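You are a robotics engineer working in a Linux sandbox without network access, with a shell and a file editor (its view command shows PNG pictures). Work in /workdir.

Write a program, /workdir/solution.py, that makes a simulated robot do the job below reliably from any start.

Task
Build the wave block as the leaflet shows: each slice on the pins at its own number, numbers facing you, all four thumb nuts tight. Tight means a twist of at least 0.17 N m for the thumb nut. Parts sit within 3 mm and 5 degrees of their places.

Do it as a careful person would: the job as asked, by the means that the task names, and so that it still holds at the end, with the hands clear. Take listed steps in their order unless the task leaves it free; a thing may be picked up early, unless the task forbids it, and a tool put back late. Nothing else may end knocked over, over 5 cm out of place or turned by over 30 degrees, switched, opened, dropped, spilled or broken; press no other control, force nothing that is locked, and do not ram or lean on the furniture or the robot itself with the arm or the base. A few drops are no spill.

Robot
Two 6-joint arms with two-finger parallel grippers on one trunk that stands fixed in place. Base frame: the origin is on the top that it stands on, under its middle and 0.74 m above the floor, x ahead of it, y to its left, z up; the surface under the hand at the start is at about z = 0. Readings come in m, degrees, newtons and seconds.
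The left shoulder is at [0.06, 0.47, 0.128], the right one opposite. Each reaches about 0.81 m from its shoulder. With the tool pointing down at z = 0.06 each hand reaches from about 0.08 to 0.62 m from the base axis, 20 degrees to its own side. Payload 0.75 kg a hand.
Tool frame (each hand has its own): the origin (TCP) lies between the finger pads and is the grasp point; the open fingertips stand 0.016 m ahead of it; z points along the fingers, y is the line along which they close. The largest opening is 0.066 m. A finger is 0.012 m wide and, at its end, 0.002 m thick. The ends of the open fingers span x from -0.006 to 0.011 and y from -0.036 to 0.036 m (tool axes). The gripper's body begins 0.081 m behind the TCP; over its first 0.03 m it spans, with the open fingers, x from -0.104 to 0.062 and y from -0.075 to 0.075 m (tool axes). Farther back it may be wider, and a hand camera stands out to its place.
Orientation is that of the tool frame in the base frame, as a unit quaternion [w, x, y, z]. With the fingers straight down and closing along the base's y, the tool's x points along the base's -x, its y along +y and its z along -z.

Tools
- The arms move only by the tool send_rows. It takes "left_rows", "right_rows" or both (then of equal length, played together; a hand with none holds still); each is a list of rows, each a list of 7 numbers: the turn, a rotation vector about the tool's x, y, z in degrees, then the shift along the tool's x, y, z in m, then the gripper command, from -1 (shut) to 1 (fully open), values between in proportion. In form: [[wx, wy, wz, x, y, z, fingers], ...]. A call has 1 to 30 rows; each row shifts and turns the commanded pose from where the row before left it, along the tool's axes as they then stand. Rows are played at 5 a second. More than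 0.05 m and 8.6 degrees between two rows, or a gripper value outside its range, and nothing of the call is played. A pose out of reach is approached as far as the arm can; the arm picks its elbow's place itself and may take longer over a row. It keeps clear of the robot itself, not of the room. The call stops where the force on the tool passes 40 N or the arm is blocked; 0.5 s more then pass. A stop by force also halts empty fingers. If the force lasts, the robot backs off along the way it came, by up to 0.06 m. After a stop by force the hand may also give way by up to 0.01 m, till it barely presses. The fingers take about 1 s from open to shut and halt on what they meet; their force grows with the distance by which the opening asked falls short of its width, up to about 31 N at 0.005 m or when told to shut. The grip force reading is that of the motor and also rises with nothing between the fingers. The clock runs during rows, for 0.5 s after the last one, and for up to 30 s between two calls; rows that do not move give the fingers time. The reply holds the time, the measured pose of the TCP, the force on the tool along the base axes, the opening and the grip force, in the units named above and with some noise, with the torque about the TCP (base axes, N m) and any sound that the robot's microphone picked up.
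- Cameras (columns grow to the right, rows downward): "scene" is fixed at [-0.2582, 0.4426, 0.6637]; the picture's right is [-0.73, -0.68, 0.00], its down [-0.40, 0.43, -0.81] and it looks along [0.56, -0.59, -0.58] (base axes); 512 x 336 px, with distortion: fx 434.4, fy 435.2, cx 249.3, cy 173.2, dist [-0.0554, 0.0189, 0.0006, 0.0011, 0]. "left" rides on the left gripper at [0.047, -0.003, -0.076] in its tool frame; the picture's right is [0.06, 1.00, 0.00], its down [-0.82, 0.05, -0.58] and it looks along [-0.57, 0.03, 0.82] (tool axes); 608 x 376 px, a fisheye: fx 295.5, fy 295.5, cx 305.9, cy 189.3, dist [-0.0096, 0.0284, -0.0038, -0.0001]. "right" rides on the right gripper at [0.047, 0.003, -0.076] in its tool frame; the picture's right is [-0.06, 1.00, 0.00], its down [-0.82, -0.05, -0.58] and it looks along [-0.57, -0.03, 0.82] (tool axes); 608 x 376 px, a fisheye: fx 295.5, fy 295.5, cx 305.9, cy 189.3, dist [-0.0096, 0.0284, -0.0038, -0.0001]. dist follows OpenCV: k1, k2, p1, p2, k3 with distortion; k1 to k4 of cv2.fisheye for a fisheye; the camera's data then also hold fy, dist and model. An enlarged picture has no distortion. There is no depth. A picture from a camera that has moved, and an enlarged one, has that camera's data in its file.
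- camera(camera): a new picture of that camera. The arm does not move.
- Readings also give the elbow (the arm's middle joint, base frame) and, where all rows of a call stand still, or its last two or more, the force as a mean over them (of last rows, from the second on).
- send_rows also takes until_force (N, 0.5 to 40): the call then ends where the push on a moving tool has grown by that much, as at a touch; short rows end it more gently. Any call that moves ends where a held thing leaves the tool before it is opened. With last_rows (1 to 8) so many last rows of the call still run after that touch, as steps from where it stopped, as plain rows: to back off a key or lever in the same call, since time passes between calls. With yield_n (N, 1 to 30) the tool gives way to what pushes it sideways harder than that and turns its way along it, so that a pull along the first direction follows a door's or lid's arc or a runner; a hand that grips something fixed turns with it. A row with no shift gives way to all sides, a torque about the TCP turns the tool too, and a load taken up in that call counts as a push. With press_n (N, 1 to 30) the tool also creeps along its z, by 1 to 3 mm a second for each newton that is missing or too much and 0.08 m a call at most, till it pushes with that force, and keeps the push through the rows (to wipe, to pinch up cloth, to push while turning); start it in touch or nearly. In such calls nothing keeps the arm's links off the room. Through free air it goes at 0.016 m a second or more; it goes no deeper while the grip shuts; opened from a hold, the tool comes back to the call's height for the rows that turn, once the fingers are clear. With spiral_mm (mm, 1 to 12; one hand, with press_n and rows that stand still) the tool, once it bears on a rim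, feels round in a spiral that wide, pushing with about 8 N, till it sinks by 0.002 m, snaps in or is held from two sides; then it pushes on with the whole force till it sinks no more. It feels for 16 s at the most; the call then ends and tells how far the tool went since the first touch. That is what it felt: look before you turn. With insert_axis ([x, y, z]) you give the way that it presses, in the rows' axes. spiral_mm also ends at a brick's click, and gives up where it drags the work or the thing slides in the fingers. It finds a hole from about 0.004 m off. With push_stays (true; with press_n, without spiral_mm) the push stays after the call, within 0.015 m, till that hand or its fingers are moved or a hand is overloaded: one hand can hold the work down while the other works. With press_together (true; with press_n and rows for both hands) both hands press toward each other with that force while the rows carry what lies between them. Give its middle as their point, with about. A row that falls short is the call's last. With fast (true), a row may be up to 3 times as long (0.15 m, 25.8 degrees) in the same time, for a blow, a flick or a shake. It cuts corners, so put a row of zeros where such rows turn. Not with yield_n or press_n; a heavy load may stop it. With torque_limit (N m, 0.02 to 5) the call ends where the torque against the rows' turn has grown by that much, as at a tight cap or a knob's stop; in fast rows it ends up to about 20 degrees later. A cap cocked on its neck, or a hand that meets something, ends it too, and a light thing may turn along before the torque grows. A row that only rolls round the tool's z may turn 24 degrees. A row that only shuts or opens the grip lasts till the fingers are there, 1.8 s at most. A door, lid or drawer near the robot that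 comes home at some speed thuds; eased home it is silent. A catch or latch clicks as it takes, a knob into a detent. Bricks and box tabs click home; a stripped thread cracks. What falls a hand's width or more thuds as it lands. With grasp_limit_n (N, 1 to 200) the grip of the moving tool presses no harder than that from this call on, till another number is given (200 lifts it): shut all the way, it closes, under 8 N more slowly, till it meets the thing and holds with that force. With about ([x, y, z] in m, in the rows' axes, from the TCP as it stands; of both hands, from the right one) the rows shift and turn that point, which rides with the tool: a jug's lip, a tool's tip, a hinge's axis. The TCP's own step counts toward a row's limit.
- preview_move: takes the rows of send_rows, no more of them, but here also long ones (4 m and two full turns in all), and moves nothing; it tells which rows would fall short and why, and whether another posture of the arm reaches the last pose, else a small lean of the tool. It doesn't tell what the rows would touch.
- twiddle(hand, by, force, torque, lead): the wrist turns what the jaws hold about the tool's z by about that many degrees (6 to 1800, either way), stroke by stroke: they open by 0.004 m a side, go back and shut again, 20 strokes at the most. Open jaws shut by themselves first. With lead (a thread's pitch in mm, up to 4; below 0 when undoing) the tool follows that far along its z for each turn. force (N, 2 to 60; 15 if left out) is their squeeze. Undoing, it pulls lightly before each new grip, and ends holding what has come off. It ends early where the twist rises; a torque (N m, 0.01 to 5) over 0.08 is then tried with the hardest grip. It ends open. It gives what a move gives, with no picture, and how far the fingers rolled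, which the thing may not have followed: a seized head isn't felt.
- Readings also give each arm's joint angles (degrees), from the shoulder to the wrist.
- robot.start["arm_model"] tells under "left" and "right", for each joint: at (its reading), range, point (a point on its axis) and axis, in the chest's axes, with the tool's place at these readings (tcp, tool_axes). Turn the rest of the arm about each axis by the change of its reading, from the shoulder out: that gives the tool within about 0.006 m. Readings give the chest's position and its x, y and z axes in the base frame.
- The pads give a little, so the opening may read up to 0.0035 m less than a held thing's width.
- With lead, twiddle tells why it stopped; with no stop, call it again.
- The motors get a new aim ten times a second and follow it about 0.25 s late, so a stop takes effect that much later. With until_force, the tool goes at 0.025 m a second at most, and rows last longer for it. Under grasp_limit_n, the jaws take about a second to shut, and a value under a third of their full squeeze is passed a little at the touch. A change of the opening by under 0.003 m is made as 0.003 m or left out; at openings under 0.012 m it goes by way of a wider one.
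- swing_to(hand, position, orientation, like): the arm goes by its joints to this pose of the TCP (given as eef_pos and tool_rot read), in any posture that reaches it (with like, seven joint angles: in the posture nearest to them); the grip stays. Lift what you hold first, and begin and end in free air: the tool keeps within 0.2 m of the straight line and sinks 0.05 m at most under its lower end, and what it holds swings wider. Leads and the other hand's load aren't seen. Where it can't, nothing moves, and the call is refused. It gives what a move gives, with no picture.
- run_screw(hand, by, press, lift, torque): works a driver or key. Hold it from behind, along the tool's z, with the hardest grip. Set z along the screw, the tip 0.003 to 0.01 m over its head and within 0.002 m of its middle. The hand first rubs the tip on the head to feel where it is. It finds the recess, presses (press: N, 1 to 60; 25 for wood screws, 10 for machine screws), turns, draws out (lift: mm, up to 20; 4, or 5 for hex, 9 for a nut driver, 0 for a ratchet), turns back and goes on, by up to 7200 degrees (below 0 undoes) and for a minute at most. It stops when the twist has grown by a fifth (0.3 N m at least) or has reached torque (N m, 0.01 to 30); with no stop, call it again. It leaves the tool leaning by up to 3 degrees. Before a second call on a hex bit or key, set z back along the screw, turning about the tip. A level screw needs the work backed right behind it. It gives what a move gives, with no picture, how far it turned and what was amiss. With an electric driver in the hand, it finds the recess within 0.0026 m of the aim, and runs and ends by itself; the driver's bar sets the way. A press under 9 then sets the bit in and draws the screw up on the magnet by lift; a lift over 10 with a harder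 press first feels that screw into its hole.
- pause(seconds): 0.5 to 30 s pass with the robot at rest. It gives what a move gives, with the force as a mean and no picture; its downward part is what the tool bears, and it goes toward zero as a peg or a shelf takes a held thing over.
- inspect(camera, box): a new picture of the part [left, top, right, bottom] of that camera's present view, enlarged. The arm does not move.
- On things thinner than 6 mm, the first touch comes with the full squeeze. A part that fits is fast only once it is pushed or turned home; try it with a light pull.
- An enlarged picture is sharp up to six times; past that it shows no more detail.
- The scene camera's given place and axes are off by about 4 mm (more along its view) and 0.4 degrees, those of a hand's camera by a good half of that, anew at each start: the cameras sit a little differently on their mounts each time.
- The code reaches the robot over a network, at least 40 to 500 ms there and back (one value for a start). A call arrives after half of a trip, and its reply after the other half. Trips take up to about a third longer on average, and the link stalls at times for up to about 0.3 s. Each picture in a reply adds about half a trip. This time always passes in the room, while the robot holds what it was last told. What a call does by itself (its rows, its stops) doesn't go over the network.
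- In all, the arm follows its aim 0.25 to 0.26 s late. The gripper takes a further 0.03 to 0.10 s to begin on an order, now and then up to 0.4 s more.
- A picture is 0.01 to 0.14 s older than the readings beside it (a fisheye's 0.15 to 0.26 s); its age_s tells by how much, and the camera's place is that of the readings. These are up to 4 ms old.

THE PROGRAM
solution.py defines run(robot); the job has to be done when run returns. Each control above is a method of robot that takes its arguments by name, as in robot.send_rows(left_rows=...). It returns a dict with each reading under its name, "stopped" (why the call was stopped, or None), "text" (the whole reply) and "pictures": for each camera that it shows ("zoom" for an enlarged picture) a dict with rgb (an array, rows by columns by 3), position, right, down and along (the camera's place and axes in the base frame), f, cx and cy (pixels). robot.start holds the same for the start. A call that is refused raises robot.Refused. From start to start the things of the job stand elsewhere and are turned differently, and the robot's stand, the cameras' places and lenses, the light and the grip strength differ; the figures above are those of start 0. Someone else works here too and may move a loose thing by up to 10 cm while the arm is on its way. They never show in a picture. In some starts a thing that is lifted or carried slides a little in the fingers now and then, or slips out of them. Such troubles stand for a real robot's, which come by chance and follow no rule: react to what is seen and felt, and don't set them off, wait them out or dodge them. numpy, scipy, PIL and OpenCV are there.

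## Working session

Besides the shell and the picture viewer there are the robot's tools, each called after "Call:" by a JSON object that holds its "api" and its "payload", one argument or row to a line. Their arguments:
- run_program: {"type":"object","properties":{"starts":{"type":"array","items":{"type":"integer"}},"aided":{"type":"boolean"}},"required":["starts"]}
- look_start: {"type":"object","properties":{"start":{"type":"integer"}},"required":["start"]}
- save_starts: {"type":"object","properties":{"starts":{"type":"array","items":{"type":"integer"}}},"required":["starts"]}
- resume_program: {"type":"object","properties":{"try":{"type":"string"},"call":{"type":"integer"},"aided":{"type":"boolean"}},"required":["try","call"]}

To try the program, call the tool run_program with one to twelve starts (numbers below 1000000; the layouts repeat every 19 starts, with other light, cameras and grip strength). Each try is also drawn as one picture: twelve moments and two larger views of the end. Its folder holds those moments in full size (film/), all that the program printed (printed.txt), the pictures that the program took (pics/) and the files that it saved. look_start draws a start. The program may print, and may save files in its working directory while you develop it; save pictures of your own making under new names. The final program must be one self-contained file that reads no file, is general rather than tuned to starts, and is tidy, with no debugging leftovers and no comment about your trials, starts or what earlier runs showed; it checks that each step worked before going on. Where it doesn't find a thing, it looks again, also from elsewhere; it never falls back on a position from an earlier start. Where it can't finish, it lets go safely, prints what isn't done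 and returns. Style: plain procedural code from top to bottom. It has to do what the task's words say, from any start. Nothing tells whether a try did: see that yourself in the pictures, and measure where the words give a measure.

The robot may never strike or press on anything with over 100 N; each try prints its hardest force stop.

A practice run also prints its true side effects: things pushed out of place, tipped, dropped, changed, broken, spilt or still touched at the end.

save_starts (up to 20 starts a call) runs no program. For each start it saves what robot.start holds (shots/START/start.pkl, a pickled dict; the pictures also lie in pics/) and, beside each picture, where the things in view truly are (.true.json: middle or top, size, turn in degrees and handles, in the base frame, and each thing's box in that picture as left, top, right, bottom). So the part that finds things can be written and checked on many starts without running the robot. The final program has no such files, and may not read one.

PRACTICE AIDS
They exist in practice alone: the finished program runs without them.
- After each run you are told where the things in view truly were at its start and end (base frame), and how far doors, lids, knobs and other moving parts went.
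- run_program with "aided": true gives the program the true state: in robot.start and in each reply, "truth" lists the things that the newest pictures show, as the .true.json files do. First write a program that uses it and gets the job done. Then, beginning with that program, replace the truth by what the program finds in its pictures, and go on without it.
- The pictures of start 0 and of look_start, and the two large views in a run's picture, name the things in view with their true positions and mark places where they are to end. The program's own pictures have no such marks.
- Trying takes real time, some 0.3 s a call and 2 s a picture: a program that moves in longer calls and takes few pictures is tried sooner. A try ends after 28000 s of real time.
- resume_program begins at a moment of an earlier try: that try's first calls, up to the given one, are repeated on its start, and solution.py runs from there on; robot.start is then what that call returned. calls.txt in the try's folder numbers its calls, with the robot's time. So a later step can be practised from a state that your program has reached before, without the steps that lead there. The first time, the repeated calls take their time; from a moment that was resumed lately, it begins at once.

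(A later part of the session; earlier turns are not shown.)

```bash
cd /workdir; wc -l src/*; cat src/80_nuts.py
```

```text
     8 src/00_head.py
   111 src/05_constants.py
   115 src/10_geometry.py
   220 src/20_shapes.py
   101 src/30_fit.py
   200 src/40_arm.py
   245 src/45_room.py
   139 src/50_camera.py
   296 src/60_find.py
   337 src/70_plan.py
   295 src/75_handle.py
   133 src/80_nuts.py
   105 src/85_recover.py
   161 src/89_job.py
  2466 total


# ---------------------------------------------------------------- the thumb nuts

def is_held_down(arm):
    """Whether the hand is pulling at something that is fast."""
    return is_holding(arm) and arm["force"][2] < -BEYOND_FRICTION


def start_thread(job, hand, place, stroke, feel):
    """Set the held nut on its stud and give it a first turn; returns its seat's middle if it holds under a pull."""
    arm, goals = job["arms"][hand], meet_pins(job, [hand], place)
    if not goals:
        return None
    if feel or height_over(arm, goals[hand]) > ENTRY["nut"] + 0.0002:
        feel_down(job, hand, 6, 0.003)
        lead(job, {hand: held_pose(arm)}, -0.001, 0.003, free=False)
    before = held_pose(arm)
    if height_over(arm, goals[hand]) > ENTRY["nut"] + 0.003 or roll(job, hand, stroke, 0.0, 12) or not is_holding(arm):
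        return None
    after = held_pose(arm)
    for height in (0.006, 0.011):
        lead(job, {hand: after}, height, 0.004, free=False)
        note('  pulled', float(held_pose(arm)[2, 3] - after[2, 3])*1000, (after[:3,3]-before[:3,3])*1000, (after[:3,3]-goals[hand][:3,3])*1000, arm['force'], arm['gap'])
        if is_held_down(arm):
            return np.append((before + after)[:2, 3] / 2, goals[hand][2, 3])
    return None


def find_on_stud(job, hand, nut, place):
    """Open the fingers and look whether the nut has stayed on its stud; returns its seat's middle if so."""
    job["arms"][hand]["held"] = None
    set_gap(job, [hand], NUT_GAP)
    rise(job, hand, 0.03)
    view = look(job, hand)
    goal = local_plate(job, view) @ place
    fit = fit_pose([view], nut["shape"], raised(goal, 0.005), spread((1, 1, 3), 1), bodies_of(resting(job), nut))
    shift = fit["pose"][:3, 3] - goal[:3, 3]
    note('  on stud', shift*1000, fit['support'], fit['count'])
    return goal[:3, 3] if fit["support"] > 0.55 and np.linalg.norm(shift[:2]) < 0.002 else None


def wind_back(job, hand, tool):
    """Open the fingers and bring them back to the start of the stroke, centred on the nut; returns whether they are."""
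    arm = job["arms"][hand]
    joints = joints_for(arm, tool, -5.0)
    roll(job, hand, joints[5] - arm["joints"][5], NUT_GAP, 24)
    if apart(arm["pose"], tool)[0] > 0.003 or not arm["aim known"]:
        settle(job, {hand: tool}, 0.0015, 1.0, 3)
        play(job, {hand: [joints, joints]})
    elif apart(arm["pose"], tool)[0] > 0.0016:
        play(job, {hand: [joints, joints]})
    note('  back', (arm['pose'][:3,3]-tool[:3,3])*1000, arm['joints'][5]-joints[5])
    return apart(arm["pose"], tool)[0] < 0.005


def try_twist(job, hand):
    """Grip the nut and turn it on in small steps till it is firm or the pads slip; returns the twist that it bore."""
    arm, twists, borne = job["arms"][hand], [0.0, 0.0], 0.0
    for _ in range(13):
        if roll(job, hand, 4, 0.0, 4, NUT_ON_PADS) or not is_holding(arm):
            break
        twists.append(arm["torque"][2])
        borne = max(borne, min(twists[-3:]), FIRM * (min(twists[-2:]) > FIRM))
        note('   twist', arm['joints'][5], arm['torque'], arm['force'], arm['gap']*1000, arm['pose'][:3,3]*1000)
        if borne >= FIRM or borne > TIGHT and twists[-1] < borne - 0.08:
            break
    return borne


def tighten(job, nut, snug):
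    """Turn a nut on its thread, stroke by stroke, till it is tight, and take the hand off it."""
    hand, tool, stroke = nut["turning"]
    arm, misses, proofs = job["arms"][hand], 0, 0
    for _ in range(3600 // stroke):
        if not wind_back(job, hand, tool @ frame((-NUT_ON_PADS * snug, 0, 0))):
            misses += 1
        elif snug:
            twist = try_twist(job, hand)
            snug, proofs = twist > SNUG, proofs + int(twist > TIGHT) + int(twist >= FIRM)
        else:
            snug = bool(roll(job, hand, stroke, 0.0, 12, torque_limit=SNUG))
            nut["turned"] += stroke
            note('  stroke', arm['joints'][5], arm['gap']*1000, (arm['pose'][:3,3]-tool[:3,3])*1000, arm['torque'][2])
        misses += arm["gap"] < 2 * NUT_RADIUS - 0.006
        if proofs >= 2 or misses >= 3:
            break
    nut["tight"] = proofs > 0
    roll(job, hand, -2, NUT_GAP, 24)
    rise(job, hand, 0.06)
    nut["doubtful"] = nut["turned"] < LEAST_TURN or not is_seated(job, look(job, hand), nut, nut["place"], 0.007)
    checkpoint(job, 'tightened')


def screw_on(job, hand, place):
    """Put the held nut on its stud and tighten it; returns whether it has taken its thread."""
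    arm = job["arms"][hand]
    nut, middle = arm["held"], None
    _, tool, stroke = plan_strokes(job, arm, job["plate"] @ place, bodies_of(resting(job)))
    if not stroke:
        return False
    place = frame(place[:3, 3], turn("z", yaw_of(inverse(job["plate"]) @ tool @ arm["hold"])))
    note('nut', hand, 'stroke', stroke, joints_for(arm, tool))
    for attempt in range(3):
        if carry_to(job, [hand], over_seat(job, nut, job["plate"] @ place), True):
            break
        middle = start_thread(job, hand, place, stroke, attempt > 0)
        if middle is not None or not lift_off(job, [hand], place):
            break
    near = apart(held_pose(arm), job["plate"] @ place)[0] < 0.06
    if middle is None and near and (is_held_down(arm) or not is_holding(arm)):
        middle = find_on_stud(job, hand, nut, place)
    if middle is None:
        return False
    arm["held"] = None
    tool = frame(middle + [0, 0, NUT_TOOL_HEIGHT], tool[:3, :3])
    nut.update(pose=job["plate"] @ place, place=place, turning=(hand, tool, stroke), turned=stroke)
    checkpoint(job, 'threaded')
    tighten(job, nut, False)
    return True


def go_over(job, nut):
    """Come back to a nut that is on its stud and try it once more, as its neighbours may have eased it."""
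    hand, tool, stroke = nut["turning"]
    arm, middle = job["arms"][hand], tool @ frame(rotation=turn("z", stroke / 2))
    make_way_for(job, hand)
    arm["grip"] = grip_for(NUT_GAP + 0.004)
    if travel(job, hand, raised(middle, NUT_HEIGHT + 0.004), careful=True):
        return
    settle(job, {hand: raised(middle, NUT_HEIGHT + 0.004)}, 0.0015, 1.0, 3)
    if not glide(job, {hand: middle}, 0.006, still=1):
        tighten(job, nut, True)
```

```bash
cd /workdir; ls runs/028_start179/ runs/028_start179/film; cat src/70_plan.py
```

```text
runs/028_start179/:
calls.txt
film
film.png
job_again_27.pkl
job_again_349.pkl
job_again_38.pkl
job_nut0_120.pkl
job_nut1_260.pkl
job_nut2_339.pkl
job_threaded_151.pkl
job_threaded_291.pkl
job_threaded_60.pkl
job_tightened_120.pkl
job_tightened_260.pkl
job_tightened_339.pkl
job_tightened_372.pkl
job_tightened_392.pkl
job_tightened_412.pkl
log.pkl
notes.txt
pics
printed.txt
solution.py

runs/028_start179/film:
00_803s.png
01_846s.png
02_901s.png
03_1003s.png
04_1056s.png
05_1113s.png
06_1172s.png
07_1234s.png
08_1300s.png
09_1442s.png
10_1519s.png
11_1547s.png


# ---------------------------------------------------------------- choosing grasps

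def new_grasp(point, yaw, lean, width, cost, seats):
    """The pads meet the part at this point of its frame; seats tells if it can be put in place like that."""
    pose = frame(point, pointing(yaw, lean)) @ frame(-PAD)
    return {"pose": pose, "width": width, "lean": lean, "side": 0, "cost": cost, "seats": seats}


def with_side_leans(grasps):
    """These grasps on a low part, and dearer ones for which the hand comes leaning sideways, as beside the leaflet."""
    return [dict(grasp, side=side, cost=grasp["cost"] + abs(side) / 3) for side in (0, -12, 12) for grasp in grasps]


def approach_of(grasp):
    """A grasp with the pose at which the hand comes to it; the part rolls into line with the pads as they shut."""
    lift = abs(math.sin(math.radians(grasp["side"]))) * (grasp["width"] / 2 + TIGHT_SLACK)
    return dict(grasp, pose=grasp["pose"] @ frame(PAD - [0, 0, lift], turn("x", grasp["side"])) @ frame(-PAD))


def low_grip(lean):
    """The height at which the pads take a low part, so that the fingertips just stay off what it lies on."""
    return 0.002 + 0.006 * (math.cos(math.radians(lean)) + abs(math.sin(math.radians(lean))))


def tipping_grasps(part):
    """Grasps on a fallen part; those that lean far enough the right way can give it its next quarter turn."""
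    (next_up, _, _), (up, point, width) = LIES[part["kind"]][part["lie"] - 1:part["lie"] + 1]
    axes, grasps = np.array([next_up, np.cross(up, next_up), up], float).T, []
    for yaw in range(0, 360, 30 if up[2] else 180):
        for lean in (0, -12, 12, -25, 25, -37, 37, -45, 45, -53, 53):
            tips = lean * {0: 1, 180: -1}.get(yaw, 0) > 30
            grasp = new_grasp((0, 0, 0), yaw, lean, width, abs(lean) / 100, tips)
            grasps.append(dict(grasp, pose=frame(point, axes) @ grasp["pose"]))
    return grasps


def grasps_of(part):
    grasps, leans = [], (0, -12, 12, -25, 25, -40, 40, -52, 52)
    if part["lie"]:
        grasps = tipping_grasps(part)
    elif part["kind"] == "slice":
        low = WAVE[part["number"] - 1:part["number"] + 1].min() if part["number"] else WAVE.min()
        for lean in leans:
            for height in (0.032, 0.044):
                cost, seats = abs(lean + 12) / 25 + (height - 0.032) * 30, -25 <= lean <= 0
                grasps += [new_grasp((0, 0, height), yaw, lean, 2 * SLICE_HALF_BODY, cost, seats and yaw == 180)
                           for yaw in (0, 180)]
            grasps += [new_grasp((0, 0, low - 0.016), yaw, lean, 2 * SLICE_HALF_THICKNESS, 1 + abs(lean) / 25, False)
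                       for yaw in (90, 270)]
    elif part["kind"] == "spacer":
        grasps = [new_grasp((0, side * y, low_grip(lean)), 180 - side * 90, lean, 2 * SPACER_HALF_WIDTH,
                            abs(lean) / 25 + abs(y - 0.01) * 30, True)
                  for side in (-1, 1) for lean in (*leans, -32, 32) for y in (0, -0.03, 0.024, 0.033)]
    elif part["kind"] == "bar":
        grasps = [new_grasp((0, y, low_grip(lean)), yaw, lean, 2 * BAR_HALF_WIDTH, abs(lean) / 25 + abs(y) * 60, False)
                  for yaw in (90, 270) for lean in leans for y in (0, -0.02, 0.02)]
    else:
        for yaw in range(0, 360, 15):
            grasps.append(new_grasp(pointing(yaw) @ PAD * [1, 1, 0] + [0, 0, 0.009], yaw, 0, 2 * NUT_RADIUS, 0.0, True))
            grasps += [new_grasp((0, 0, low_grip(lean)), yaw, lean, 2 * NUT_RADIUS, abs(lean) / 25, False)
                       for lean in leans[1:]]
    return with_side_leans(grasps) if part["kind"] in ("spacer", "bar") else grasps


def opening_for(grasp, slack):
    return min(grasp["width"] + 2 * slack, FULL_GAP)


def strain_of(arm, tool):
    """What it costs to work at this pose: near the joints' limits, stretched out, or where it has failed before."""
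    joints, above = joints_for(arm, tool, 3.0), joints_for(arm, raised(tool, 0.045))
    if joints is None or above is None or above[2] < 22 or tool[2, 2] > -0.5:
        return np.inf
    spare = np.minimum(joints - JOINT_LOW, JOINT_HIGH - joints).min()
    failures = sum(np.abs(joints - failed).max() < 6 for failed in arm["failures"])
    bent_wrist = abs(joints[5]) / 300 + abs(joints[3]) / 90
    return max(0.0, 1 - spare / 20) + max(0.0, 52 - joints[2]) / 4 + bent_wrist + 3 * failures


def rate_grasps(job, arm, part, pose, grasps, slack, bodies, least=0.0025):
    """The cost of each grasp on the part at this pose, with the fingers open by slack; inf where it won't do."""
    tools, own = [pose @ grasp["pose"] for grasp in grasps], [(part["shape"]["solids"], pose)]
    costs = np.array([grasp["cost"] + strain_of(arm, tool) for grasp, tool in zip(grasps, tools)])
    for gap in {opening_for(grasp, slack) for grasp in grasps}:
        chosen = [index for index in np.nonzero(costs < np.inf)[0] if opening_for(grasps[index], slack) == gap]
        if chosen:
            poses, skin = [tools[index] for index in chosen], hand_skin(job, gap)
            room, low = clearances(job, poses, skin, bodies)
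            fits = (room > least) & (low > 0.0015) & (distances(carried(poses, skin), own).min(1) > 0.6 * slack)
            fits &= distances(carried(poses, job["palm skin"]), job["room"][:1], 0.03).min(1) > TRAVEL_ROOM + 0.008
            costs[chosen] += np.where(fits, 5 * np.clip(1 - room / 0.012, 0, 1) ** 2, np.inf)
    return costs


def rate_picks(job, part, grasps, slack, bodies):
    """For each hand, the cost of each grasp on the part where it lies."""
    approaches = [approach_of(grasp) for grasp in grasps]
    return {hand: rate_grasps(job, job["arms"][hand], part, part["pose"], approaches, slack, bodies) for hand in HANDS}


def free_spots(job, part, lie, bodies):
    """Poses on the bare table for setting the part down to lie like this, with a cost for each place."""
    grid = level_grid(0.12, 0.5, -0.46, 0.3, 0, 0.02).reshape(-1, 3)
    turns = {"slice": range(0, 360, 30), "spacer": range(0, 180, 15), "bar": [0, -20, 20], "nut": [0]}
    yaws = range(0, 360, 30) if part["lie"] else turns[part["kind"]]
    rest = rest_of(part["shape"], LIES[part["kind"]][lie][0])
    reach = np.max([np.linalg.norm((grid - arm["shoulder"])[:, :2], axis=1) for arm in job["arms"].values()], axis=0)
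    outline = carry(rest, part["shape"]["skin"])
    outline = outline[outline[:, 2] < 0.008]
    grid_room = distances(grid + [0, 0, 0.005], bodies + job["room"], 0.06)
    spots = []
    for yaw in yaws:
        poses = [upright(x, y, 0, yaw) for x, y, _ in grid[grid_room > 0.02]]
        room = clearances(job, poses, outline + [0, 0, 0.002], bodies)[0]
        costs = np.maximum(reach - 0.5, 0)[grid_room > 0.02] * 12 + (0.06 - grid_room[grid_room > 0.02]) * 40
        spots += [(cost, pose @ rest) for cost, pose, free in zip(costs, poses, room) if free > 0.012]
    return sorted(spots, key=lambda spot: spot[0])


def poses_between(start, end, pace):
    shift, angle = apart(start, end)
    count = int(max(shift / pace, angle / 3.0)) + 1
    return [blend(start, end, (index + 1) / count) for index in range(count)]


def over_seat(job, part, goal):
    """The pose from which a part is lowered onto its goal: over its pins or studs, and a little off the slices."""
    aside = {"slice": (0.007, 0, 0), "bar": (0, math.copysign(0.006, carry(inverse(job["plate"]), goal[:3, 3])[1]), 0)}
    return frame(job["plate"][:3, :3] @ aside.get(part["kind"], (0, 0, 0))) @ raised(goal, ENTRY[part["kind"]] + 0.013)


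def bar_way(job, part, start, end, bodies):
    """A bar's poses up, across and down to the end, high enough to clear everything; or None."""
    stations = [levelled(start)] + poses_between(levelled(start), levelled(end), 0.02)
    heights, needs = np.arange(0.035, 0.2, 0.015), []
    for index, station in enumerate(stations):
        room = clearances(job, [raised(station, height) for height in heights], part["shape"]["skin"], bodies)[0]
        if room[-1] < TRAVEL_ROOM:
            return None
        gone = min(index, len(stations) - 1 - index) * 0.02
        needs.append(max([min(0.035 + gone, TRAVEL_HEIGHT), *(heights[room < TRAVEL_ROOM] + 0.015)]))
    needs = np.array([start[2, 3]] + needs + [end[2, 3]])
    needs = np.max([needs[:-2], needs[1:-1], needs[2:]], axis=0)
    needs = np.minimum(np.maximum.accumulate(needs), np.maximum.accumulate(needs[::-1])[::-1])
    corners = [start] + [raised(station, need) for station, need in zip(stations, needs)]
    way = [pose for first, second in zip(corners, corners[1:]) for pose in poses_between(first, second, 0.021)]
    return way + way[-1:] + poses_between(way[-1], end, 0.012)


def left_end_first(pose):
    return pose if pose[1, 1] > 0 else pose @ upright(0, 0, 0, 180)


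def rate_pair(job, part, pose, goal, slack, bodies):
    """The cost of taking a bar from this pose to its goal by both ends, and each hand's grasp for it."""
    pose, total, chosen, way = left_end_first(pose), 0.0, {}, None
    for hand, side in zip(HANDS, (1, -1)):
        arm = job["arms"][hand]
        grasps = [new_grasp((0, side * (STUD_X + 0.002), low_grip(lean)), 180 + side * 90, lean, 2 * BAR_HALF_WIDTH,
                            abs(lean + 5) / 25, True) for lean in (12, 0, -12, -25, -40)]
        costs = rate_grasps(job, arm, part, pose, grasps, slack, bodies)
        if costs.min() < np.inf:
            costs += rate_grasps(job, arm, part, goal, grasps, SEAT_SLACK, bodies)
            way = way or bar_way(job, part, pose, over_seat(job, part, goal), bodies)
        for index in np.nonzero(costs < np.inf)[0]:
            tools = [step @ grasps[index]["pose"] for step in way or ()]
            path = [joints_for(arm, tool, 2.0) for tool in tools]
            if (not way or any(joints is None or joints[2] < 27 for joints in path)
                    or clearances(job, tools, hand_skin(job, 2 * BAR_HALF_WIDTH), bodies)[0].min() < 0.003):
                costs[index] = np.inf
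        total, chosen[hand] = total + costs.min(), grasps[costs.argmin()]
        if total == np.inf:
            break
    return total, chosen


def plan_strokes(job, arm, seat, bodies):
    """The longest stroke that the open fingers have room for round a nut's seat: its cost, first pose and angle."""
    bearing = math.degrees(math.atan2(*(seat[:2, 3] - arm["shoulder"][:2])[::-1]))
    tools = [frame(seat[:3, 3] + [0, 0, NUT_TOOL_HEIGHT], pointing(bearing - angle)) for angle in range(-150, 151, 5)]
    room = clearances(job, tools, hand_skin(job, NUT_GAP), bodies)[0]
    sideways = clearances(job, [raised(tool, 0.005) for tool in tools], hand_skin(job, NUT_GAP), bodies)[0]
    for least in (0.003, 0.001):
        for stroke in STROKES:
            count = stroke // 5 + 3
            starts = [first for first in range(len(tools) - count) if room[first:first + count].min() > least]
            if starts:
                first = max(starts, key=lambda at: sideways[at:at + count].min() - 1e-5 * abs(at + count / 2 - 30))
                return strain_of(arm, tools[first + count // 2]) + 45 / stroke, tools[first], stroke
    return np.inf, None, 0


def rate_seats(job, arm, part, goal, grasps, bodies):
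    """The cost of each grasp for putting the part in its place with one hand."""
    costs, seating = np.full(len(grasps), np.inf), [index for index, grasp in enumerate(grasps) if grasp["seats"]]
    if part["kind"] == "nut" and not part["lie"]:
        costs[seating] = plan_strokes(job, arm, goal, bodies)[0]
    elif seating:
        costs[seating] = rate_grasps(job, arm, part, goal, [grasps[index] for index in seating], SEAT_SLACK, bodies)
    return costs


def plan_move(job, part, goals, slack, direct=True):
    """How to get the part to one of its goals: the hands' grasps, and the goal or a spot on the way; or None."""
    part["pose"] = left_end_first(at_rest(part)) if part["kind"] == "bar" else at_rest(part)
    arms, grasps, bodies = job["arms"], grasps_of(part), bodies_of(resting(job), part)
    picks = rate_picks(job, part, grasps, slack, bodies)
    seats, plans, way = {}, [(np.inf, {})], "tip" if part["lie"] else "seat"
    if part["lie"]:
        goals = [spot for _, spot in free_spots(job, part, part["lie"] - 1, bodies)[:48]]
    for hand, arm in arms.items():
        costs = np.array([rate_seats(job, arm, part, goal, grasps, bodies) for goal in goals])
        seats[hand], total = costs.min(0), picks[hand] + costs
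        row, index = np.unravel_index(total.argmin(), total.shape)
        plans.append((total[row, index], {"grasps": {hand: grasps[index]}, "goal": goals[row], "way": way}))
    least = min(costs.min() for costs in seats.values())
    if part["kind"] == "bar":
        least = 2.0
        cost, pair = rate_pair(job, part, part["pose"], goals[0], slack, bodies)
        plans.append((cost, {"grasps": pair, "goal": goals[0], "way": "seat"}))
    plans = plans if direct else plans[:1]
    if min(costs.min() for costs in picks.values()) + min(least, 50.0) + REGRASP_COST < min(plan[0] for plan in plans):
        plans += plans_by_table(job, part, goals[0], grasps, bodies, picks, seats)
    cost, plan = min(plans, key=lambda plan: plan[0])
    note('plan', name_of(part), part['pose'][:2,3], 'cost', float(cost), *([plan['way'], plan['goal'][:2,3], [(h, g['lean'], g['side'], round(g['width']*1000)) for h,g in plan['grasps'].items()]] if plan else []))
    return dict(plan, part=part, slack=slack) if cost < np.inf else None


def cheapest_grasp(job, part, spot, grasps, bodies, costs):
    """The best of the grasps that have a finite cost for a hand so far, when used at the spot too."""
    best = np.inf, None
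    for hand, own in costs.items():
        chosen = [index for index in np.argsort(own)[:14] if own[index] < np.inf]
        if chosen:
            total = own[chosen] + rate_grasps(job, job["arms"][hand], part, spot, [grasps[index] for index in chosen],
                                              PICK_SLACK, bodies, 0.005)
            if total.min() < best[0]:
                best = total.min(), {hand: grasps[chosen[total.argmin()]]}
    return best


def plans_by_table(job, part, goal, grasps, bodies, picks, seats):
    """Ways that set the part down first: where it can be taken for seating, or at least taken anew."""
    plans, complete = [], 0
    for spot_cost, spot in free_spots(job, part, part["lie"], bodies)[:500]:
        if complete >= 25:
            break
        if apart(spot, part["pose"])[0] < 0.015 and apart(spot, part["pose"])[1] < 20:
            continue
        if part["kind"] == "bar":
            second = rate_pair(job, part, spot, goal, PICK_SLACK, bodies)[0]
        else:
            second = cheapest_grasp(job, part, spot, grasps, bodies, seats)[0]
        if second == np.inf and len(plans) >= 25:
            continue
        first, chosen = cheapest_grasp(job, part, spot, grasps, bodies, picks)
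        if first < np.inf:
            complete += second < np.inf
            plans.append((REGRASP_COST + spot_cost + first + min(second, 50.0),
                          {"grasps": chosen, "goal": spot, "way": "table"}))
    return plans


def plan_slide(job, part, slack):
    """A grasp anywhere on a bar that lies too close to things, and a freer pose to slide it to; or None."""
    bodies, pose = bodies_of(resting(job), part), part["pose"]
    grasps = [new_grasp((0, y, low_grip(lean)), yaw, lean, 2 * BAR_HALF_WIDTH, abs(lean) / 25 + abs(y) * 5, False)
              for yaw in (90, 270) for lean in (0, -12, 12, -25, 25) for y in np.linspace(-0.156, 0.156, 13)]
    grasps = with_side_leans(grasps)
    picks = rate_picks(job, part, grasps, slack, bodies)
    outline = part["shape"]["skin"][part["shape"]["skin"][:, 2] > 0.008]
    plans = [(np.inf, None)]
    for across in (-0.03, -0.015, 0.015, 0.03):
        for along in (0.0, -0.04, 0.04):
            way = poses_between(pose, pose @ frame((across, along, 0)), 0.005)
            room = clearances(job, [pose] + way, outline, bodies)[0]
            if room.min() > min(room[0], 0.004) - 0.001 and room[-1] > room[0] + 0.004:
                cost, chosen = cheapest_grasp(job, part, way[-1], grasps, bodies, picks)
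                plans.append((cost + 300 * (0.02 - room[-1]) + 10 * abs(along),
                              {"part": part, "grasps": chosen, "goal": way[-1], "way": "slide", "slack": slack}))
    cost, plan = min(plans, key=lambda plan: plan[0])
    note('slide', cost, plan and [(plan['goal']-pose)[:2,3], [(h, g['lean'], g['side'], float(g['pose'][1,3])) for h,g in plan['grasps'].items()]])
    return plan if cost < np.inf else None


def seat_of(kind, index):
    """Where a part belongs, in the plate's frame; index counts the places of its kind."""
    if kind == "slice":
        return frame((pin_x(index + 1), 0, PLATE_HEIGHT))
    if kind == "spacer":
        return frame(((-STUD_X, STUD_X)[index], 0, PLATE_HEIGHT))
    if kind == "bar":
        return upright(0, (-ROW_HALF_SPACING, ROW_HALF_SPACING)[index], PLATE_HEIGHT + FOOT_HEIGHT, 90)
    x, y = ((-1, -1), (1, 1), (-1, 1), (1, -1))[index]
    return frame((x * STUD_X, y * ROW_HALF_SPACING, PLATE_HEIGHT + 2 * FOOT_HEIGHT))


def goals_of(job, kind, index):
    """The poses in the room at which a part sits on its place."""
    yaws = [0, 180] if kind == "spacer" else [0]
    return [job["plate"] @ seat_of(kind, index) @ upright(0, 0, 0, yaw) for yaw in yaws]


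def parts_for(job, kind, index):
    """The loose parts that fit a place, the handiest first."""
    parts = loose_parts(job, kind)
    if kind == "slice" or not parts:
        return [part for part in parts if part["number"] == index + 1] or [part for part in parts if part["lie"]]
    seats = [goals_of(job, kind, later)[0][:2, 3] for later in range(index, KIT[kind])][:len(parts)]
    squares = [[np.sum((part["pose"][:2, 3] - seat) ** 2) for part in parts] for seat in seats]
    first = linear_sum_assignment(squares)[1][0]
    return parts[first:] + parts[:first]


def plan_next(job, kind, index):
    """The next move toward filling a place; if the part is hemmed in, a neighbour goes first. None if there is none."""
    parts, goals = parts_for(job, kind, index), goals_of(job, kind, index)
    for slack in (PICK_SLACK, TIGHT_SLACK):
        for part in parts:
            plan = plan_move(job, part, goals, slack)
            if plan:
                return plan
    for part in parts:
        plan = plan_slide(job, part, TIGHT_SLACK) if kind == "bar" else None
        if plan:
            return plan
        outline = carry(part["pose"], part["shape"]["skin"])
        gaps = [(distances(outline, bodies_of([other]), 0.08).min(), other)
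                for other in loose_parts(job) if other is not part]
        for gap, other in sorted(gaps, key=lambda near: near[0]):
            later = goals_of(job, other["kind"], (other["number"] or KIT[other["kind"]]) - 1)
            plan = plan_move(job, other, later, TIGHT_SLACK, direct=False) if gap < 0.06 else None
            if plan:
                return plan
    return None
```

View /workdir/runs/028_start179/film.png

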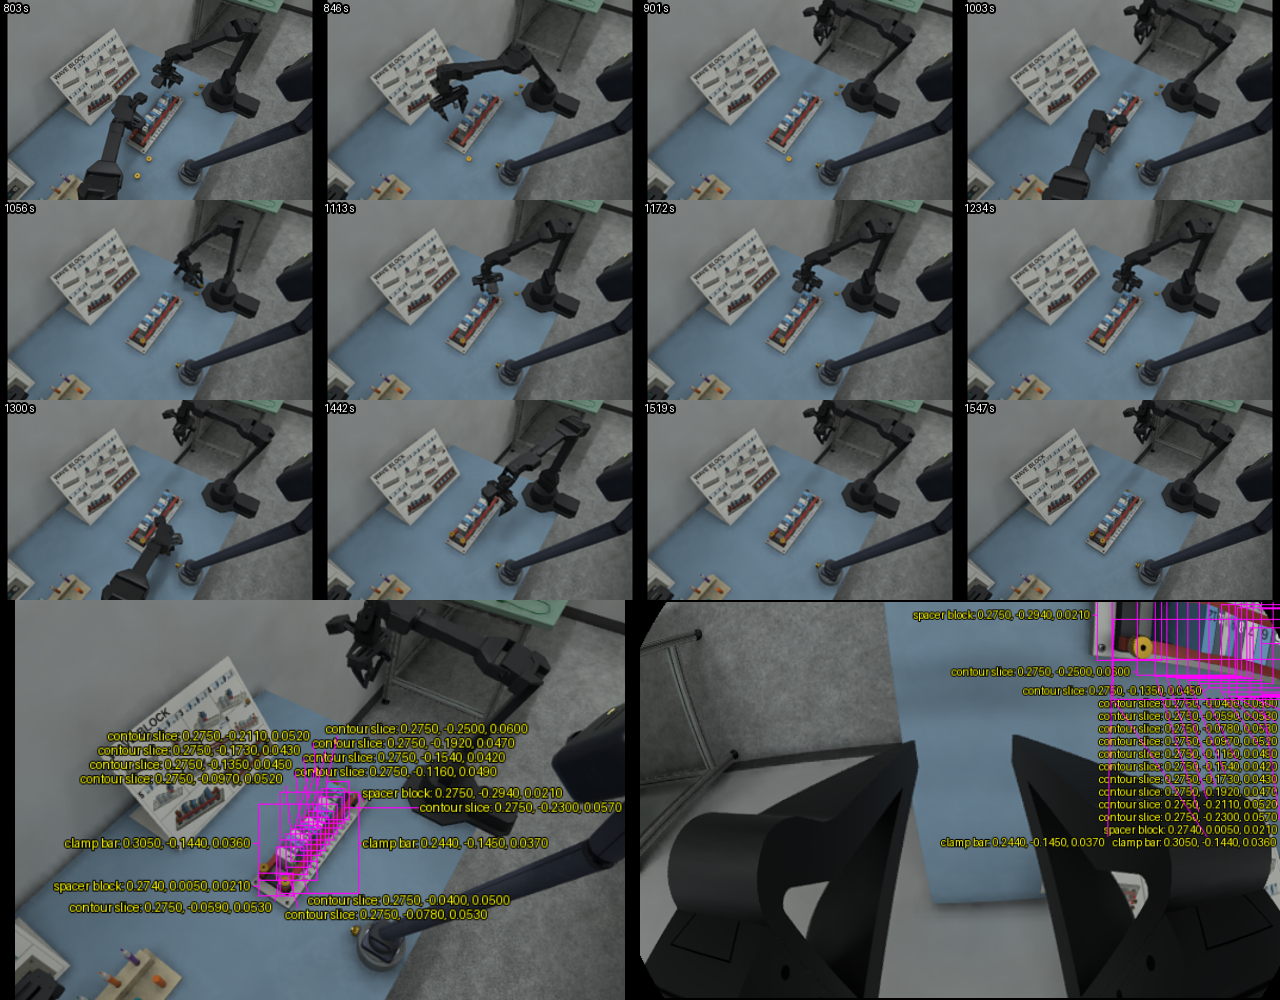

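```bash
cd /workdir; cat src/05_constants.py; cat src/85_recover.py; cat src/45_room.py | head -150
```

```text
# The kit (m).
WAVE = np.array([64.3, 72.8, 77.0, 75.8, 70.5, 63.2, 56.9, 54.8, 58.1, 66.0, 76.1, 85.3, 90.6]) / 1000
SLICE_HALF_THICKNESS, SLICE_HALF_FOOT, SLICE_HALF_BODY = 0.009, 0.039, 0.022
FOOT_HEIGHT = 0.0147
SLICE_HOLE_RADIUS, STUD_HOLE_RADIUS = 0.0034, 0.0036
SPACER_HALF_WIDTH, SPACER_HALF_LENGTH = 0.0109, 0.0409
BAR_HALF_WIDTH, BAR_HALF_LENGTH = 0.007, 0.163
NUT_HEIGHT, NUT_RADIUS, NUT_FACE_RADIUS, NUT_HOLE_RADIUS = 0.016, 0.012, 0.011, 0.0033
NUT_COLLAR, NUT_COLLAR_RADIUS = 0.006, 0.0075
PLATE_HEIGHT, PLATE_HALF_LENGTH, PLATE_FRONT, PLATE_BACK = 0.0138, 0.1836, -0.0619, 0.0487
STRIP_HALF_LENGTH, STRIP_FRONT, STRIP_BACK = 0.120, -0.059, -0.043
PIN_PITCH, ROW_HALF_SPACING, STUD_X = 0.019, 0.0305, 0.150
PIN_HEIGHT, STUD_HEIGHT = 0.0119, 0.038
PIN_PROFILE = [(0.00295, 0.0), (0.00295, 0.0102), (0.00175, PIN_HEIGHT)]
STUD_PROFILE = [(0.003, 0.0), (0.003, 0.037), (0.002, STUD_HEIGHT)]
LEAFLET_HALF_WIDTH, LEAFLET_TOP, LEAFLET_DEPTH = 0.211, (0.125, 0.272), 0.16
KIT = {"slice": 12, "spacer": 2, "bar": 2, "nut": 4}

# How high over its seat each kind of part meets its pins or studs (m).
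ENTRY = {"slice": PIN_HEIGHT, "spacer": STUD_HEIGHT, "bar": STUD_HEIGHT - FOOT_HEIGHT,
         "nut": STUD_HEIGHT - 2 * FOOT_HEIGHT}

# The ways in which a part may lie, each a quarter turn from the one before: the axis of its own that points up,
# and the point at which the pads take it for that turn, with its width there (m).
UPRIGHT = ((0, 0, 1), None, None)
LIES = {"slice": [UPRIGHT, ((1, 0, 0), (0.002, 0, 0.036), 2 * SLICE_HALF_BODY)],
        "spacer": [UPRIGHT, ((0, 1, 0), (0, 0.022, 0.0105), 2 * SPACER_HALF_WIDTH),
                   ((1, 0, 0), (0.001, 0.022, FOOT_HEIGHT / 2), FOOT_HEIGHT)],
        "bar": [UPRIGHT],
        "nut": [UPRIGHT, ((1, 0, 0), (0, 0, 0.0105), 2 * NUT_RADIUS), ((0, 0, -1), (0, 0, 0.0055), 2 * NUT_RADIUS)]}

# The printed figures as strokes (mm), and how warm the white, grey and blue slices look beside the table.
FIGURES = {
    "0": [[(0, 5.5), (2.3, 4), (3.1, 0), (2.3, -4), (0, -5.5), (-2.3, -4), (-3.1, 0), (-2.3, 4), (0, 5.5)]],
    "1": [[(-3, 3.3), (0.3, 5.4), (0.3, -5.4)], [(-3.1, -5.4), (3.4, -5.4)]],
    "2": [[(-3, 3), (-2, 5), (0, 5.5), (2.2, 4.8), (3, 3), (2, 0.6), (-1.5, -2.4), (-3.2, -5.4), (3.5, -5.4)]],
    "3": [[(-3, 3.4), (-1.8, 5.1), (0, 5.5), (2.3, 4.7), (2.8, 2.8), (1.6, 0.7), (-0.7, 0.1), (1.6, -0.3),
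           (3.2, -2.6), (2.3, -4.8), (0, -5.5), (-2.2, -4.8), (-3.3, -3)]],
    "4": [[(2, -5.6), (2, 5.4), (1, 5.4), (-3.8, -2.6), (4, -2.6)]],
    "5": [[(3, 5.4), (-2.5, 5.4), (-2.9, 0), (0, 1.2), (2.4, 0.3), (3.3, -2), (2.3, -4.7), (0, -5.5),
           (-2.2, -4.8), (-3.2, -3.2)]],
    "6": [[(2.8, 4), (1.5, 5.3), (0, 5.5), (-2.2, 4), (-3.1, 0), (-2.3, -4.2), (0, -5.5), (2.3, -4.6), (3.2, -2),
           (2.3, 0.4), (0.2, 1.2), (-2.8, -0.5)]],
    "7": [[(-3.4, 5.4), (3.2, 5.4), (0.2, 0), (-1, -5.6)]],
    "8": [[(0, 0.3), (-2.3, 1.3), (-2.8, 3.2), (-1.8, 5.1), (1.8, 5.1), (2.8, 3.2), (2.3, 1.3), (0, 0.3), (-2.6, -0.8),
           (-3.2, -2.8), (-2, -5.1), (2, -5.1), (3.2, -2.8), (2.6, -0.8), (0, 0.3)]],
    "9": [[(-2.8, -4), (-1.5, -5.3), (0, -5.5), (2.2, -4), (3.1, 0), (2.3, 4.2), (0, 5.5), (-2.3, 4.6), (-3.2, 2),
           (-2.3, -0.4), (-0.2, -1.2), (2.8, 0.5)]],
}
SLICE_WARMTH = {1: 0.33, 2: 0.09, 0: -0.28}

# The hand (m, tool frame; a finger's y counts outward from its pad).
HANDS = ("left", "right")
FULL_GAP = 0.066
FINGER_EDGES = np.array([[8.35, 0.47, 18.46], [-1.6, 0.09, 17.5], [16.2, 18.0, -21.2], [-20.5, 5.3, -34.2]]) / 1000
FINGER_SECTIONS = np.array([[-2.5, 9, 0, 2.5, 18], [-10, 13, 1.8, 11, -2], [-17, 18, 3.7, 18.5, -21],
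                            [-27, 31, 6.5, 26, -46], [-27, 31, 7.5, 26, -56], [-22, 24, 8, 26, -68]]) / 1000
HAND_BOXES = np.array([[-22, 24, -75, 75, -94, -68], [20, 62, -16, 16, -98, -72],
                       [-104, -25, -26, 26, -138, -90], [-32, 32, -32, 32, -230, -90]]) / 1000
PAD = np.array([0.003, 0.0, 0.012])
CAMERA_PLACE = np.array([0.047, 0.0, -0.076])

# The arm (m and degrees), with the joints of both arms counted the same way round.
UPPER_ARM, FOREARM, WRIST_TO_TCP, STRAIGHT_ELBOW = np.array([0.05955, 0.0, 0.3]), 0.3, 0.2, 12.0
JOINT_LOW = np.array([-120.0, -95.0, 16.0, -95.0, 14.0, -170.0])
JOINT_HIGH = np.array([120.0, 66.0, 166.0, 95.0, 122.0, 170.0])
JOINT_FRICTION = np.array([0.16, 0.4, 0.4, 0.16, 0.17, 0.16])
FRICTION_PER_LEVER, SAG_PER_LEVER = np.array([0, 1.9, 0, 0, 0, 0]), np.array([0, 3.9, 1.0, 0, 0, 0])
TRUNK_PROFILE = [(0.062, 0.0), (0.062, 0.8)]
BASE_PROFILES = [(0.095, 0.0), (0.117, 0.045), (0.117, 0.092)], [(0.074, 0.0), (0.074, 0.18)]
ROW_SHIFT, ROW_TURN, ROWS_PER_CALL = 0.048, 8.4, 30
DOWN = np.diag([-1.0, 1.0, -1.0])

# An upward or downward force reading of this size (N) is more than the joints' friction.
BEYOND_FRICTION = 10.5

# The top on which the work lies (m).
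WORK_AREA, MAP_CELL, CLUTTER_CELL = (0.02, 0.74, -0.62, 0.46), 0.002, 0.004
HOME, TRAVEL_ROOM, TRAVEL_HEIGHT = np.array([0.26, 0.0, 0.27]), 0.016, 0.105

# How far a hand may draw back along its fingers before it rises (m).
BACKS = (0.0, 0.03, 0.06)

# Points of the table that each hand looks at first (m), with the camera's yaw and lean (degrees).
SURVEY = {
    "right": [(0.27, -0.17, 0, 10), (0.23, -0.1, 20, 0), (0.3, -0.04, 90, 0), (0.28, -0.16, 90, 15),
              (0.3, -0.28, 100, 10), (0.17, -0.25, 75, 10), (0.4, -0.15, 0, 5), (0.52, -0.13, 10, -20),
              (0.55, -0.42, 0, -15), (0.44, -0.45, 0, 5), (0.33, -0.44, 0, 10), (0.25, -0.47, 0, 22),
              (0.35, -0.53, -90, 5), (0.35, -0.41, -90, 10), (0.33, -0.27, -80, 25)],
    "left": [(0.28, -0.09, -35, -12), (0.22, 0.02, -5, 5), (0.28, -0.13, -90, -20), (0.29, 0.0, -90, 0),
             (0.15, 0.08, -60, 10), (0.33, 0.1, -100, 10), (0.38, 0.22, -90, 10), (0.3, 0.16, 0, 12),
             (0.42, 0.12, 0, 5), (0.54, 0.15, 0, -18), (0.38, 0.34, -20, 10), (0.36, 0.1, 60, 25)],
}

# How far each finger stands off a part before it is taken and after it is seated (m), and what a regrasp costs.
PICK_SLACK, TIGHT_SLACK, SEAT_SLACK, REGRASP_COST = 0.007, 0.004, 0.003, 3.0

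# The share of a thing's edges that a picture has to show for it to count as seen, and under which it is gone.
SEEN, GONE = 0.42, 0.25

# Turning a nut: the TCP's height over the bar and the fingers' opening (m), and the strokes to choose from (degrees).
NUT_TOOL_HEIGHT, NUT_GAP, STROKES = 0.023, 0.031, (135, 90, 45)

# For the last, hard twist the nut's axis lies this far along the tool's x, in the middle of the pads (m).
NUT_ON_PADS = 0.0025

# A nut that comes to a stop before it has been turned this far (degrees) hasn't run down its thread.
LEAST_TURN = 1080

# Twists as they are read, with the wrist's friction (N m): a nut that has come down, is tight, and needs no more.
SNUG, TIGHT, FIRM = 0.14, 0.21, 0.30


# ---------------------------------------------------------------- looking again

def viewpoints_for(job, point):
    """Up to four hands and clear poses that show a point on the table, from sides that differ."""
    target, bodies, skin, options = np.append(point[:2], 0.01), bodies_of(resting(job)), hand_skin(job, FULL_GAP), []
    for hand, arm in job["arms"].items():
        x, y, _ = target - arm["shoulder"]
        for yaw in math.degrees(math.atan2(y, x)) + np.arange(-90, 91, 30):
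            for lean in (30, 15, 0, -15, -30, -45):
                tool = viewpoint(target, yaw, lean, 0.28)
                joints, eye = joints_for(arm, tool, 4.0), camera_at(arm, tool)["pose"][:3, 3]
                if (joints is not None and joints[2] > 30 and clearances(job, [tool], skin, bodies)[0][0] > TRAVEL_ROOM
                        and not hidden(target[None], eye, bodies_of(job["fixtures"][1:]) + job["room"])[0]):
                    cost = 0.3 * np.linalg.norm((eye - target)[:2]) + 0.15 * math.hypot(x, y)
                    options.append((hand, tool, np.append(eye, 0.04 * tool[:2, 0]), cost))
    chosen = []
    for _ in range(min(4, len(options))):
        gains = [min([0.13] + [np.linalg.norm(eye - other[2]) for other in chosen]) - cost for *_, eye, cost in options]
        chosen.append(options[np.argmax(gains)])
    return sorted((option[:2] for option in chosen), key=lambda option: option[0])


def look_around(job, point):
    """Views of a place on the table from several sides."""
    views = []
    for hand, tool in viewpoints_for(job, point):
        make_way_for(job, hand)
        job["arms"][hand]["grip"] = 1.0
        if not travel(job, hand, tool):
            views.append(look(job, hand))
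    return views


def search_again(job, point, views):
    """Check the parts that were around a point against new views, and find the ones that are missing."""
    for part in loose_parts(job):
        if np.linalg.norm(part["pose"][:2, 3] - point[:2]) < 0.15:
            others = [other for other in job["parts"] if other is not part and not other["doubtful"]]
            blockers, sigma = bodies_of(others + job["fixtures"]), level_spread(part["pose"], 3, 3)
            pose, support, fits = fit_in_views(job, views, part, at_rest(part), blockers, sigma)
            note('  again', name_of(part), support, len(fits), (pose[:3,3]-part['pose'][:3,3])*1000)
            if support > 0.6 and not part["misread"]:
                part["pose"], part["doubtful"] = pose, False
            elif part["doubtful"] or len(fits) > 1 and support < GONE:
                forget(job, part)
    for reach, far in ((0.16, False), (0.3, True)):
        if any(lacking(job["parts"], kind) for kind in KIT):
            area = (point[0] - reach, point[0] + reach, point[1] - reach, point[1] + reach)
            found = search(job, masked(job, views, bodies_of(job["parts"])), area, job["parts"], True)
            note('search_again', point[:2], far, len(views), [(name_of(p), p['lie'], p['pose'][:2,3].round(3).tolist(), round(p['support'],2)) for p in found])
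            job["parts"] += [dict(part, doubtful=far, misread=far) for part in found]
    clear_clutter(job, views)
    checkpoint(job, 'again')


def fit_below(job, views, part):
    """The pose at which a part has come to lie right under where it was, maybe aslant on pins or studs; or None."""
    blockers, reach = bodies_of(job["parts"] + job["fixtures"], part), np.abs(part["shape"]["skin"][:, 1]).max()
    guesses = [raised(levelled(part["pose"]), height) @ frame(rotation=turn("x", math.degrees(slope / reach)))
               for height in np.arange(PLATE_HEIGHT, 0.056, 0.007) for slope in (0, -0.006, 0.006, -0.012, 0.012)]
    fits = [fit_in_views(job, views, part, guess, blockers, spread(4, 4)) for guess in guesses]
    pose, support, _ = max(fits, key=lambda fit: fit[1])
    note('  below', name_of(part), support, step_of(inverse(job['plate']) @ pose)/spread(1,1))
    return pose if support > 0.55 else None


def locate(job, part, place):
    """Look from several sides for a part that has left the fingers: on the place it was bound for, or elsewhere."""
    point, goal = part["pose"][:2, 3], None if place is None or part["kind"] == "nut" else job["plate"] @ place
    views = look_around(job, point)
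    pose = fit_below(job, views, part) if goal is not None and np.linalg.norm(goal[:2, 3] - point) < 0.04 else None
    if pose is None:
        forget(job, part)
        search_again(job, point, views)
        clear_doubts(job)
        find_missing(job, [part["kind"]], point)
    elif np.linalg.norm(carry(pose, part["shape"]["skin"]) - carry(goal, part["shape"]["skin"]), axis=1).max() < 0.005:
        part.update(pose=goal, place=place)
    else:
        part.update(pose=pose, rest=pose)


def find_missing(job, kinds, near):
    """Look closely at unexplained things, and then all over the table, till no part of these kinds is missing."""
    _, _, sizes, middles = cv2.connectedComponentsWithStats(np.uint8(job["standing"] > 0))
    patches = [middle[::-1] * CLUTTER_CELL + (WORK_AREA[0], WORK_AREA[2])
               for size, middle in zip(sizes[1:, cv2.CC_STAT_AREA], middles[1:]) if size < 600]
    places = [np.array([x, y]) for x in (0.1, 0.28, 0.46) for y in (-0.46, -0.28, -0.1, 0.08, 0.26)]
    patches, places = (sorted(points, key=lambda point: np.linalg.norm(point - near)) for points in (patches, places))
    note('missing', {k: lacking(job['parts'], k) for k in kinds}, np.array(patches))
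    for point in patches[:4] + places:
        if not any(lacking(job["parts"], kind) for kind in kinds):
            return
        search_again(job, point, look_around(job, point))
        clear_doubts(job)


def clear_doubts(job):
    """Look again at each loose part that may not be where or what it is thought to be."""
    for _ in range(8):
        points = [part["pose"][:2, 3] for part in loose_parts(job) if part["doubtful"]]
        if points:
            search_again(job, points[0], look_around(job, points[0]))


# ---------------------------------------------------------------- keeping clear of things

def skin_of(solids, spacing):
    """Points about spacing apart on the solids' surfaces, their corners and edges included."""
    corners, edges, faces = [solid["corners"] for solid in solids], [], []
    for body in corners:
        for a, b, c in body[ConvexHull(body).simplices]:
            count = int(2 * np.linalg.norm([b - a, c - a, c - b], axis=1).max() / spacing) + 1
            u, v = np.array([(u, v) for u in range(count + 1) for v in range(count + 1 - u)]).T
            points = a + (u[:, None] * (b - a) + v[:, None] * (c - a)) / count
            edges.append(points[(u == 0) | (v == 0) | (u + v == count)])
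            faces.append(points)
    points = np.vstack(corners + edges + faces)
    return np.vstack(corners + [points[np.unique(np.round(points / spacing), axis=0, return_index=True)[1]]])


def hand_skin(job, gap):
    fingers = job["finger skin"] + [0, gap / 2, 0]
    return np.vstack([fingers, fingers * [1, -1, 1], job["palm skin"]])


def load_skin(job, arm):
    """The hand with what it holds, in the tool's frame."""
    skin = hand_skin(job, arm["gap"] if arm["held"] else max(arm["gap"], (arm["grip"] + 1) * FULL_GAP / 2))
    return np.vstack([skin, carry(arm["hold"], arm["held"]["shape"]["skin"])]) if arm["held"] else skin


def room_bodies(arms):
    """The wall behind the table with the trunk, and the room that the robot keeps round its arms' bases."""
    posts = [((0, 0), TRUNK_PROFILE)]
    posts += [(arm["shoulder"][:2], profile) for arm in arms.values() for profile in BASE_PROFILES]
    solids = [solid_of(np.vstack([circle(x, y, z, radius, 16) for radius, z in profile])) for (x, y), profile in posts]
    return [([box(WORK_AREA[1], 1.5, -1, 1, 0, 1), solids[0]], np.eye(4)), (solids[1:], np.eye(4))]


def arm_bodies(arm):
    """An arm's hand and forearm."""
    links = arm_points(arm, arm["joints"] + arm["offsets"])[:2]
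    forearm = solid_of(np.vstack([point + box(*[-0.03, 0.03] * 3)["corners"] for point in links]))
    return [([box(*limits) for limits in HAND_BOXES] + finger_solids(arm["gap"]), arm["pose"]), ([forearm], np.eye(4))]


def resting(job):
    """All things that aren't in a hand."""
    held = [arm["held"] for arm in job["arms"].values()]
    return [part for part in job["parts"] + job["fixtures"] if not any(part is one for one in held)]


def loose_parts(job, kind=None):
    return [part for part in resting(job) if part["kind"] in ([kind] if kind else KIT) and part["place"] is None]


def placed_parts(job, kind):
    return [part for part in job["parts"] if part["kind"] == kind and part["place"] is not None]


def bodies_of(parts, but=None):
    return [(part["shape"]["solids"], part["pose"]) for part in parts if part is not but]


def distances(points, bodies, enough=0.02):
    """How far each point is at least from the bodies, up to enough; below 0 inside them."""
    layout, points = points.shape[:-1], points.reshape(-1, 3)
    room = np.full(len(points), enough)
    low, high = points.min(0) - enough, points.max(0) + enough
    for solids, pose in bodies:
        for solid in solids:
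            corners = carry(pose, solid["corners"])
            first, last = corners.min(0), corners.max(0)
            if np.any(first > high) or np.any(last < low):
                continue
            near = np.nonzero(points[:, 2] < last[2] + enough)[0]
            for axis in (0, 1):
                along = points[near, axis]
                near = near[(along > first[axis] - enough) & (along < last[axis] + enough)]
            beyond = carry(inverse(pose), points[near]) @ solid["planes"][:, :3].T + solid["planes"][:, 3]
            room[near] = np.minimum(room[near], beyond.max(1))
    return room.reshape(layout)


def carried(poses, skin):
    poses = np.array(poses)
    return skin @ poses[:, :3, :3].transpose(0, 2, 1) + poses[:, None, :3, 3]


def clearances(job, poses, skin, bodies):
    """The room that is left around the skin at each pose, and the height of its lowest point."""
    points = carried(poses, skin)
    clutter = sample(job["clutter"], (points[..., 1::-1] - (WORK_AREA[2], WORK_AREA[0])) / CLUTTER_CELL, True)
    room = np.minimum(distances(points, bodies + job["room"]), np.where(clutter > 0, points[..., 2] - clutter, 1.0))
    return room.min(1), points[..., 2].min(1)


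def way_up(arm, pose, height, back=0.0):
    """Joint angles that draw the tool back and take it up to a height, inward where the reach ends; or None."""
    inward = unit((arm["shoulder"] - pose[:3, 3]) * [1, 1, 0])
    path = [arm["joints"] if np.array_equal(pose, arm["pose"]) else joints_for(arm, pose, -5.0)]
    for _ in range(round(back / 0.01)):
        pose = pose @ frame((0, 0, -0.01))
        path.append(joints_for(arm, pose, -2.0))
    while path[-1] is not None and pose[2, 3] < height - 1e-6:
        pose = raised(pose, min(0.008 + 0.006 * len(path), 0.03, height - pose[2, 3]))
        for _ in range(10):
            joints = joints_for(arm, pose, -2.0)
            if joints is not None:
                break
            pose = frame(0.005 * inward) @ pose
        path.append(joints)
    return None if any(joints is None for joints in path) else path


def path_room(job, arm, path, skin, bodies):
    """Clearance and lowest height at the joint angles of a path and half way between them."""
    steps = path + [(first + second) / 2 for first, second in zip(path, path[1:])]
    return clearances(job, [tool_at(arm, joints) for joints in steps], skin, bodies)


def home_of(arm):
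    return frame(arm["shoulder"] * [1, 1, 0] + HOME, DOWN)


def is_clear_leg(job, arm, leg, skin, bodies):
    """Whether a way out of a tight place keeps off things, or at least gets hardly nearer to them than it starts."""
    room = path_room(job, arm, leg, skin, bodies)[0]
    return room.min() > min(room[0], 0.004) - 0.0025


def way_out(job, arm, pose, height, backs, need, skin, bodies):
    """A clear way from a pose up to a height at which the hand has the room that it needs, or None."""
    for back in backs:
        leg = way_up(arm, pose, height, back)
        if (leg and clearances(job, [tool_at(arm, leg[-1])], skin, bodies)[0][0] >= need
                and is_clear_leg(job, arm, leg, skin, bodies)):
            return leg
    return None


def obstacles_for(job, arm):
    return bodies_of(resting(job)) + arm_bodies(job["arms"][HANDS[arm["hand"] == HANDS[0]]])


def sunk_route(job, arm, up, across, down, skin, bodies):
    """A route lowered as far as the things under it allow, so that a small part doesn't fall far if it slips."""
    tops = [carry(part["pose"], part["shape"]["skin"])[:, 2].max() for part in loose_parts(job)]
    floor, depths = max(tops + [NUT_HEIGHT]) + TRAVEL_ROOM, np.arange(0, 0.16, 0.01)
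    poses, heights = [tool_at(arm, joints) for joints in across], []
    for pose in poses:
        room, low = clearances(job, [raised(pose, -depth) for depth in depths], skin, bodies)
```

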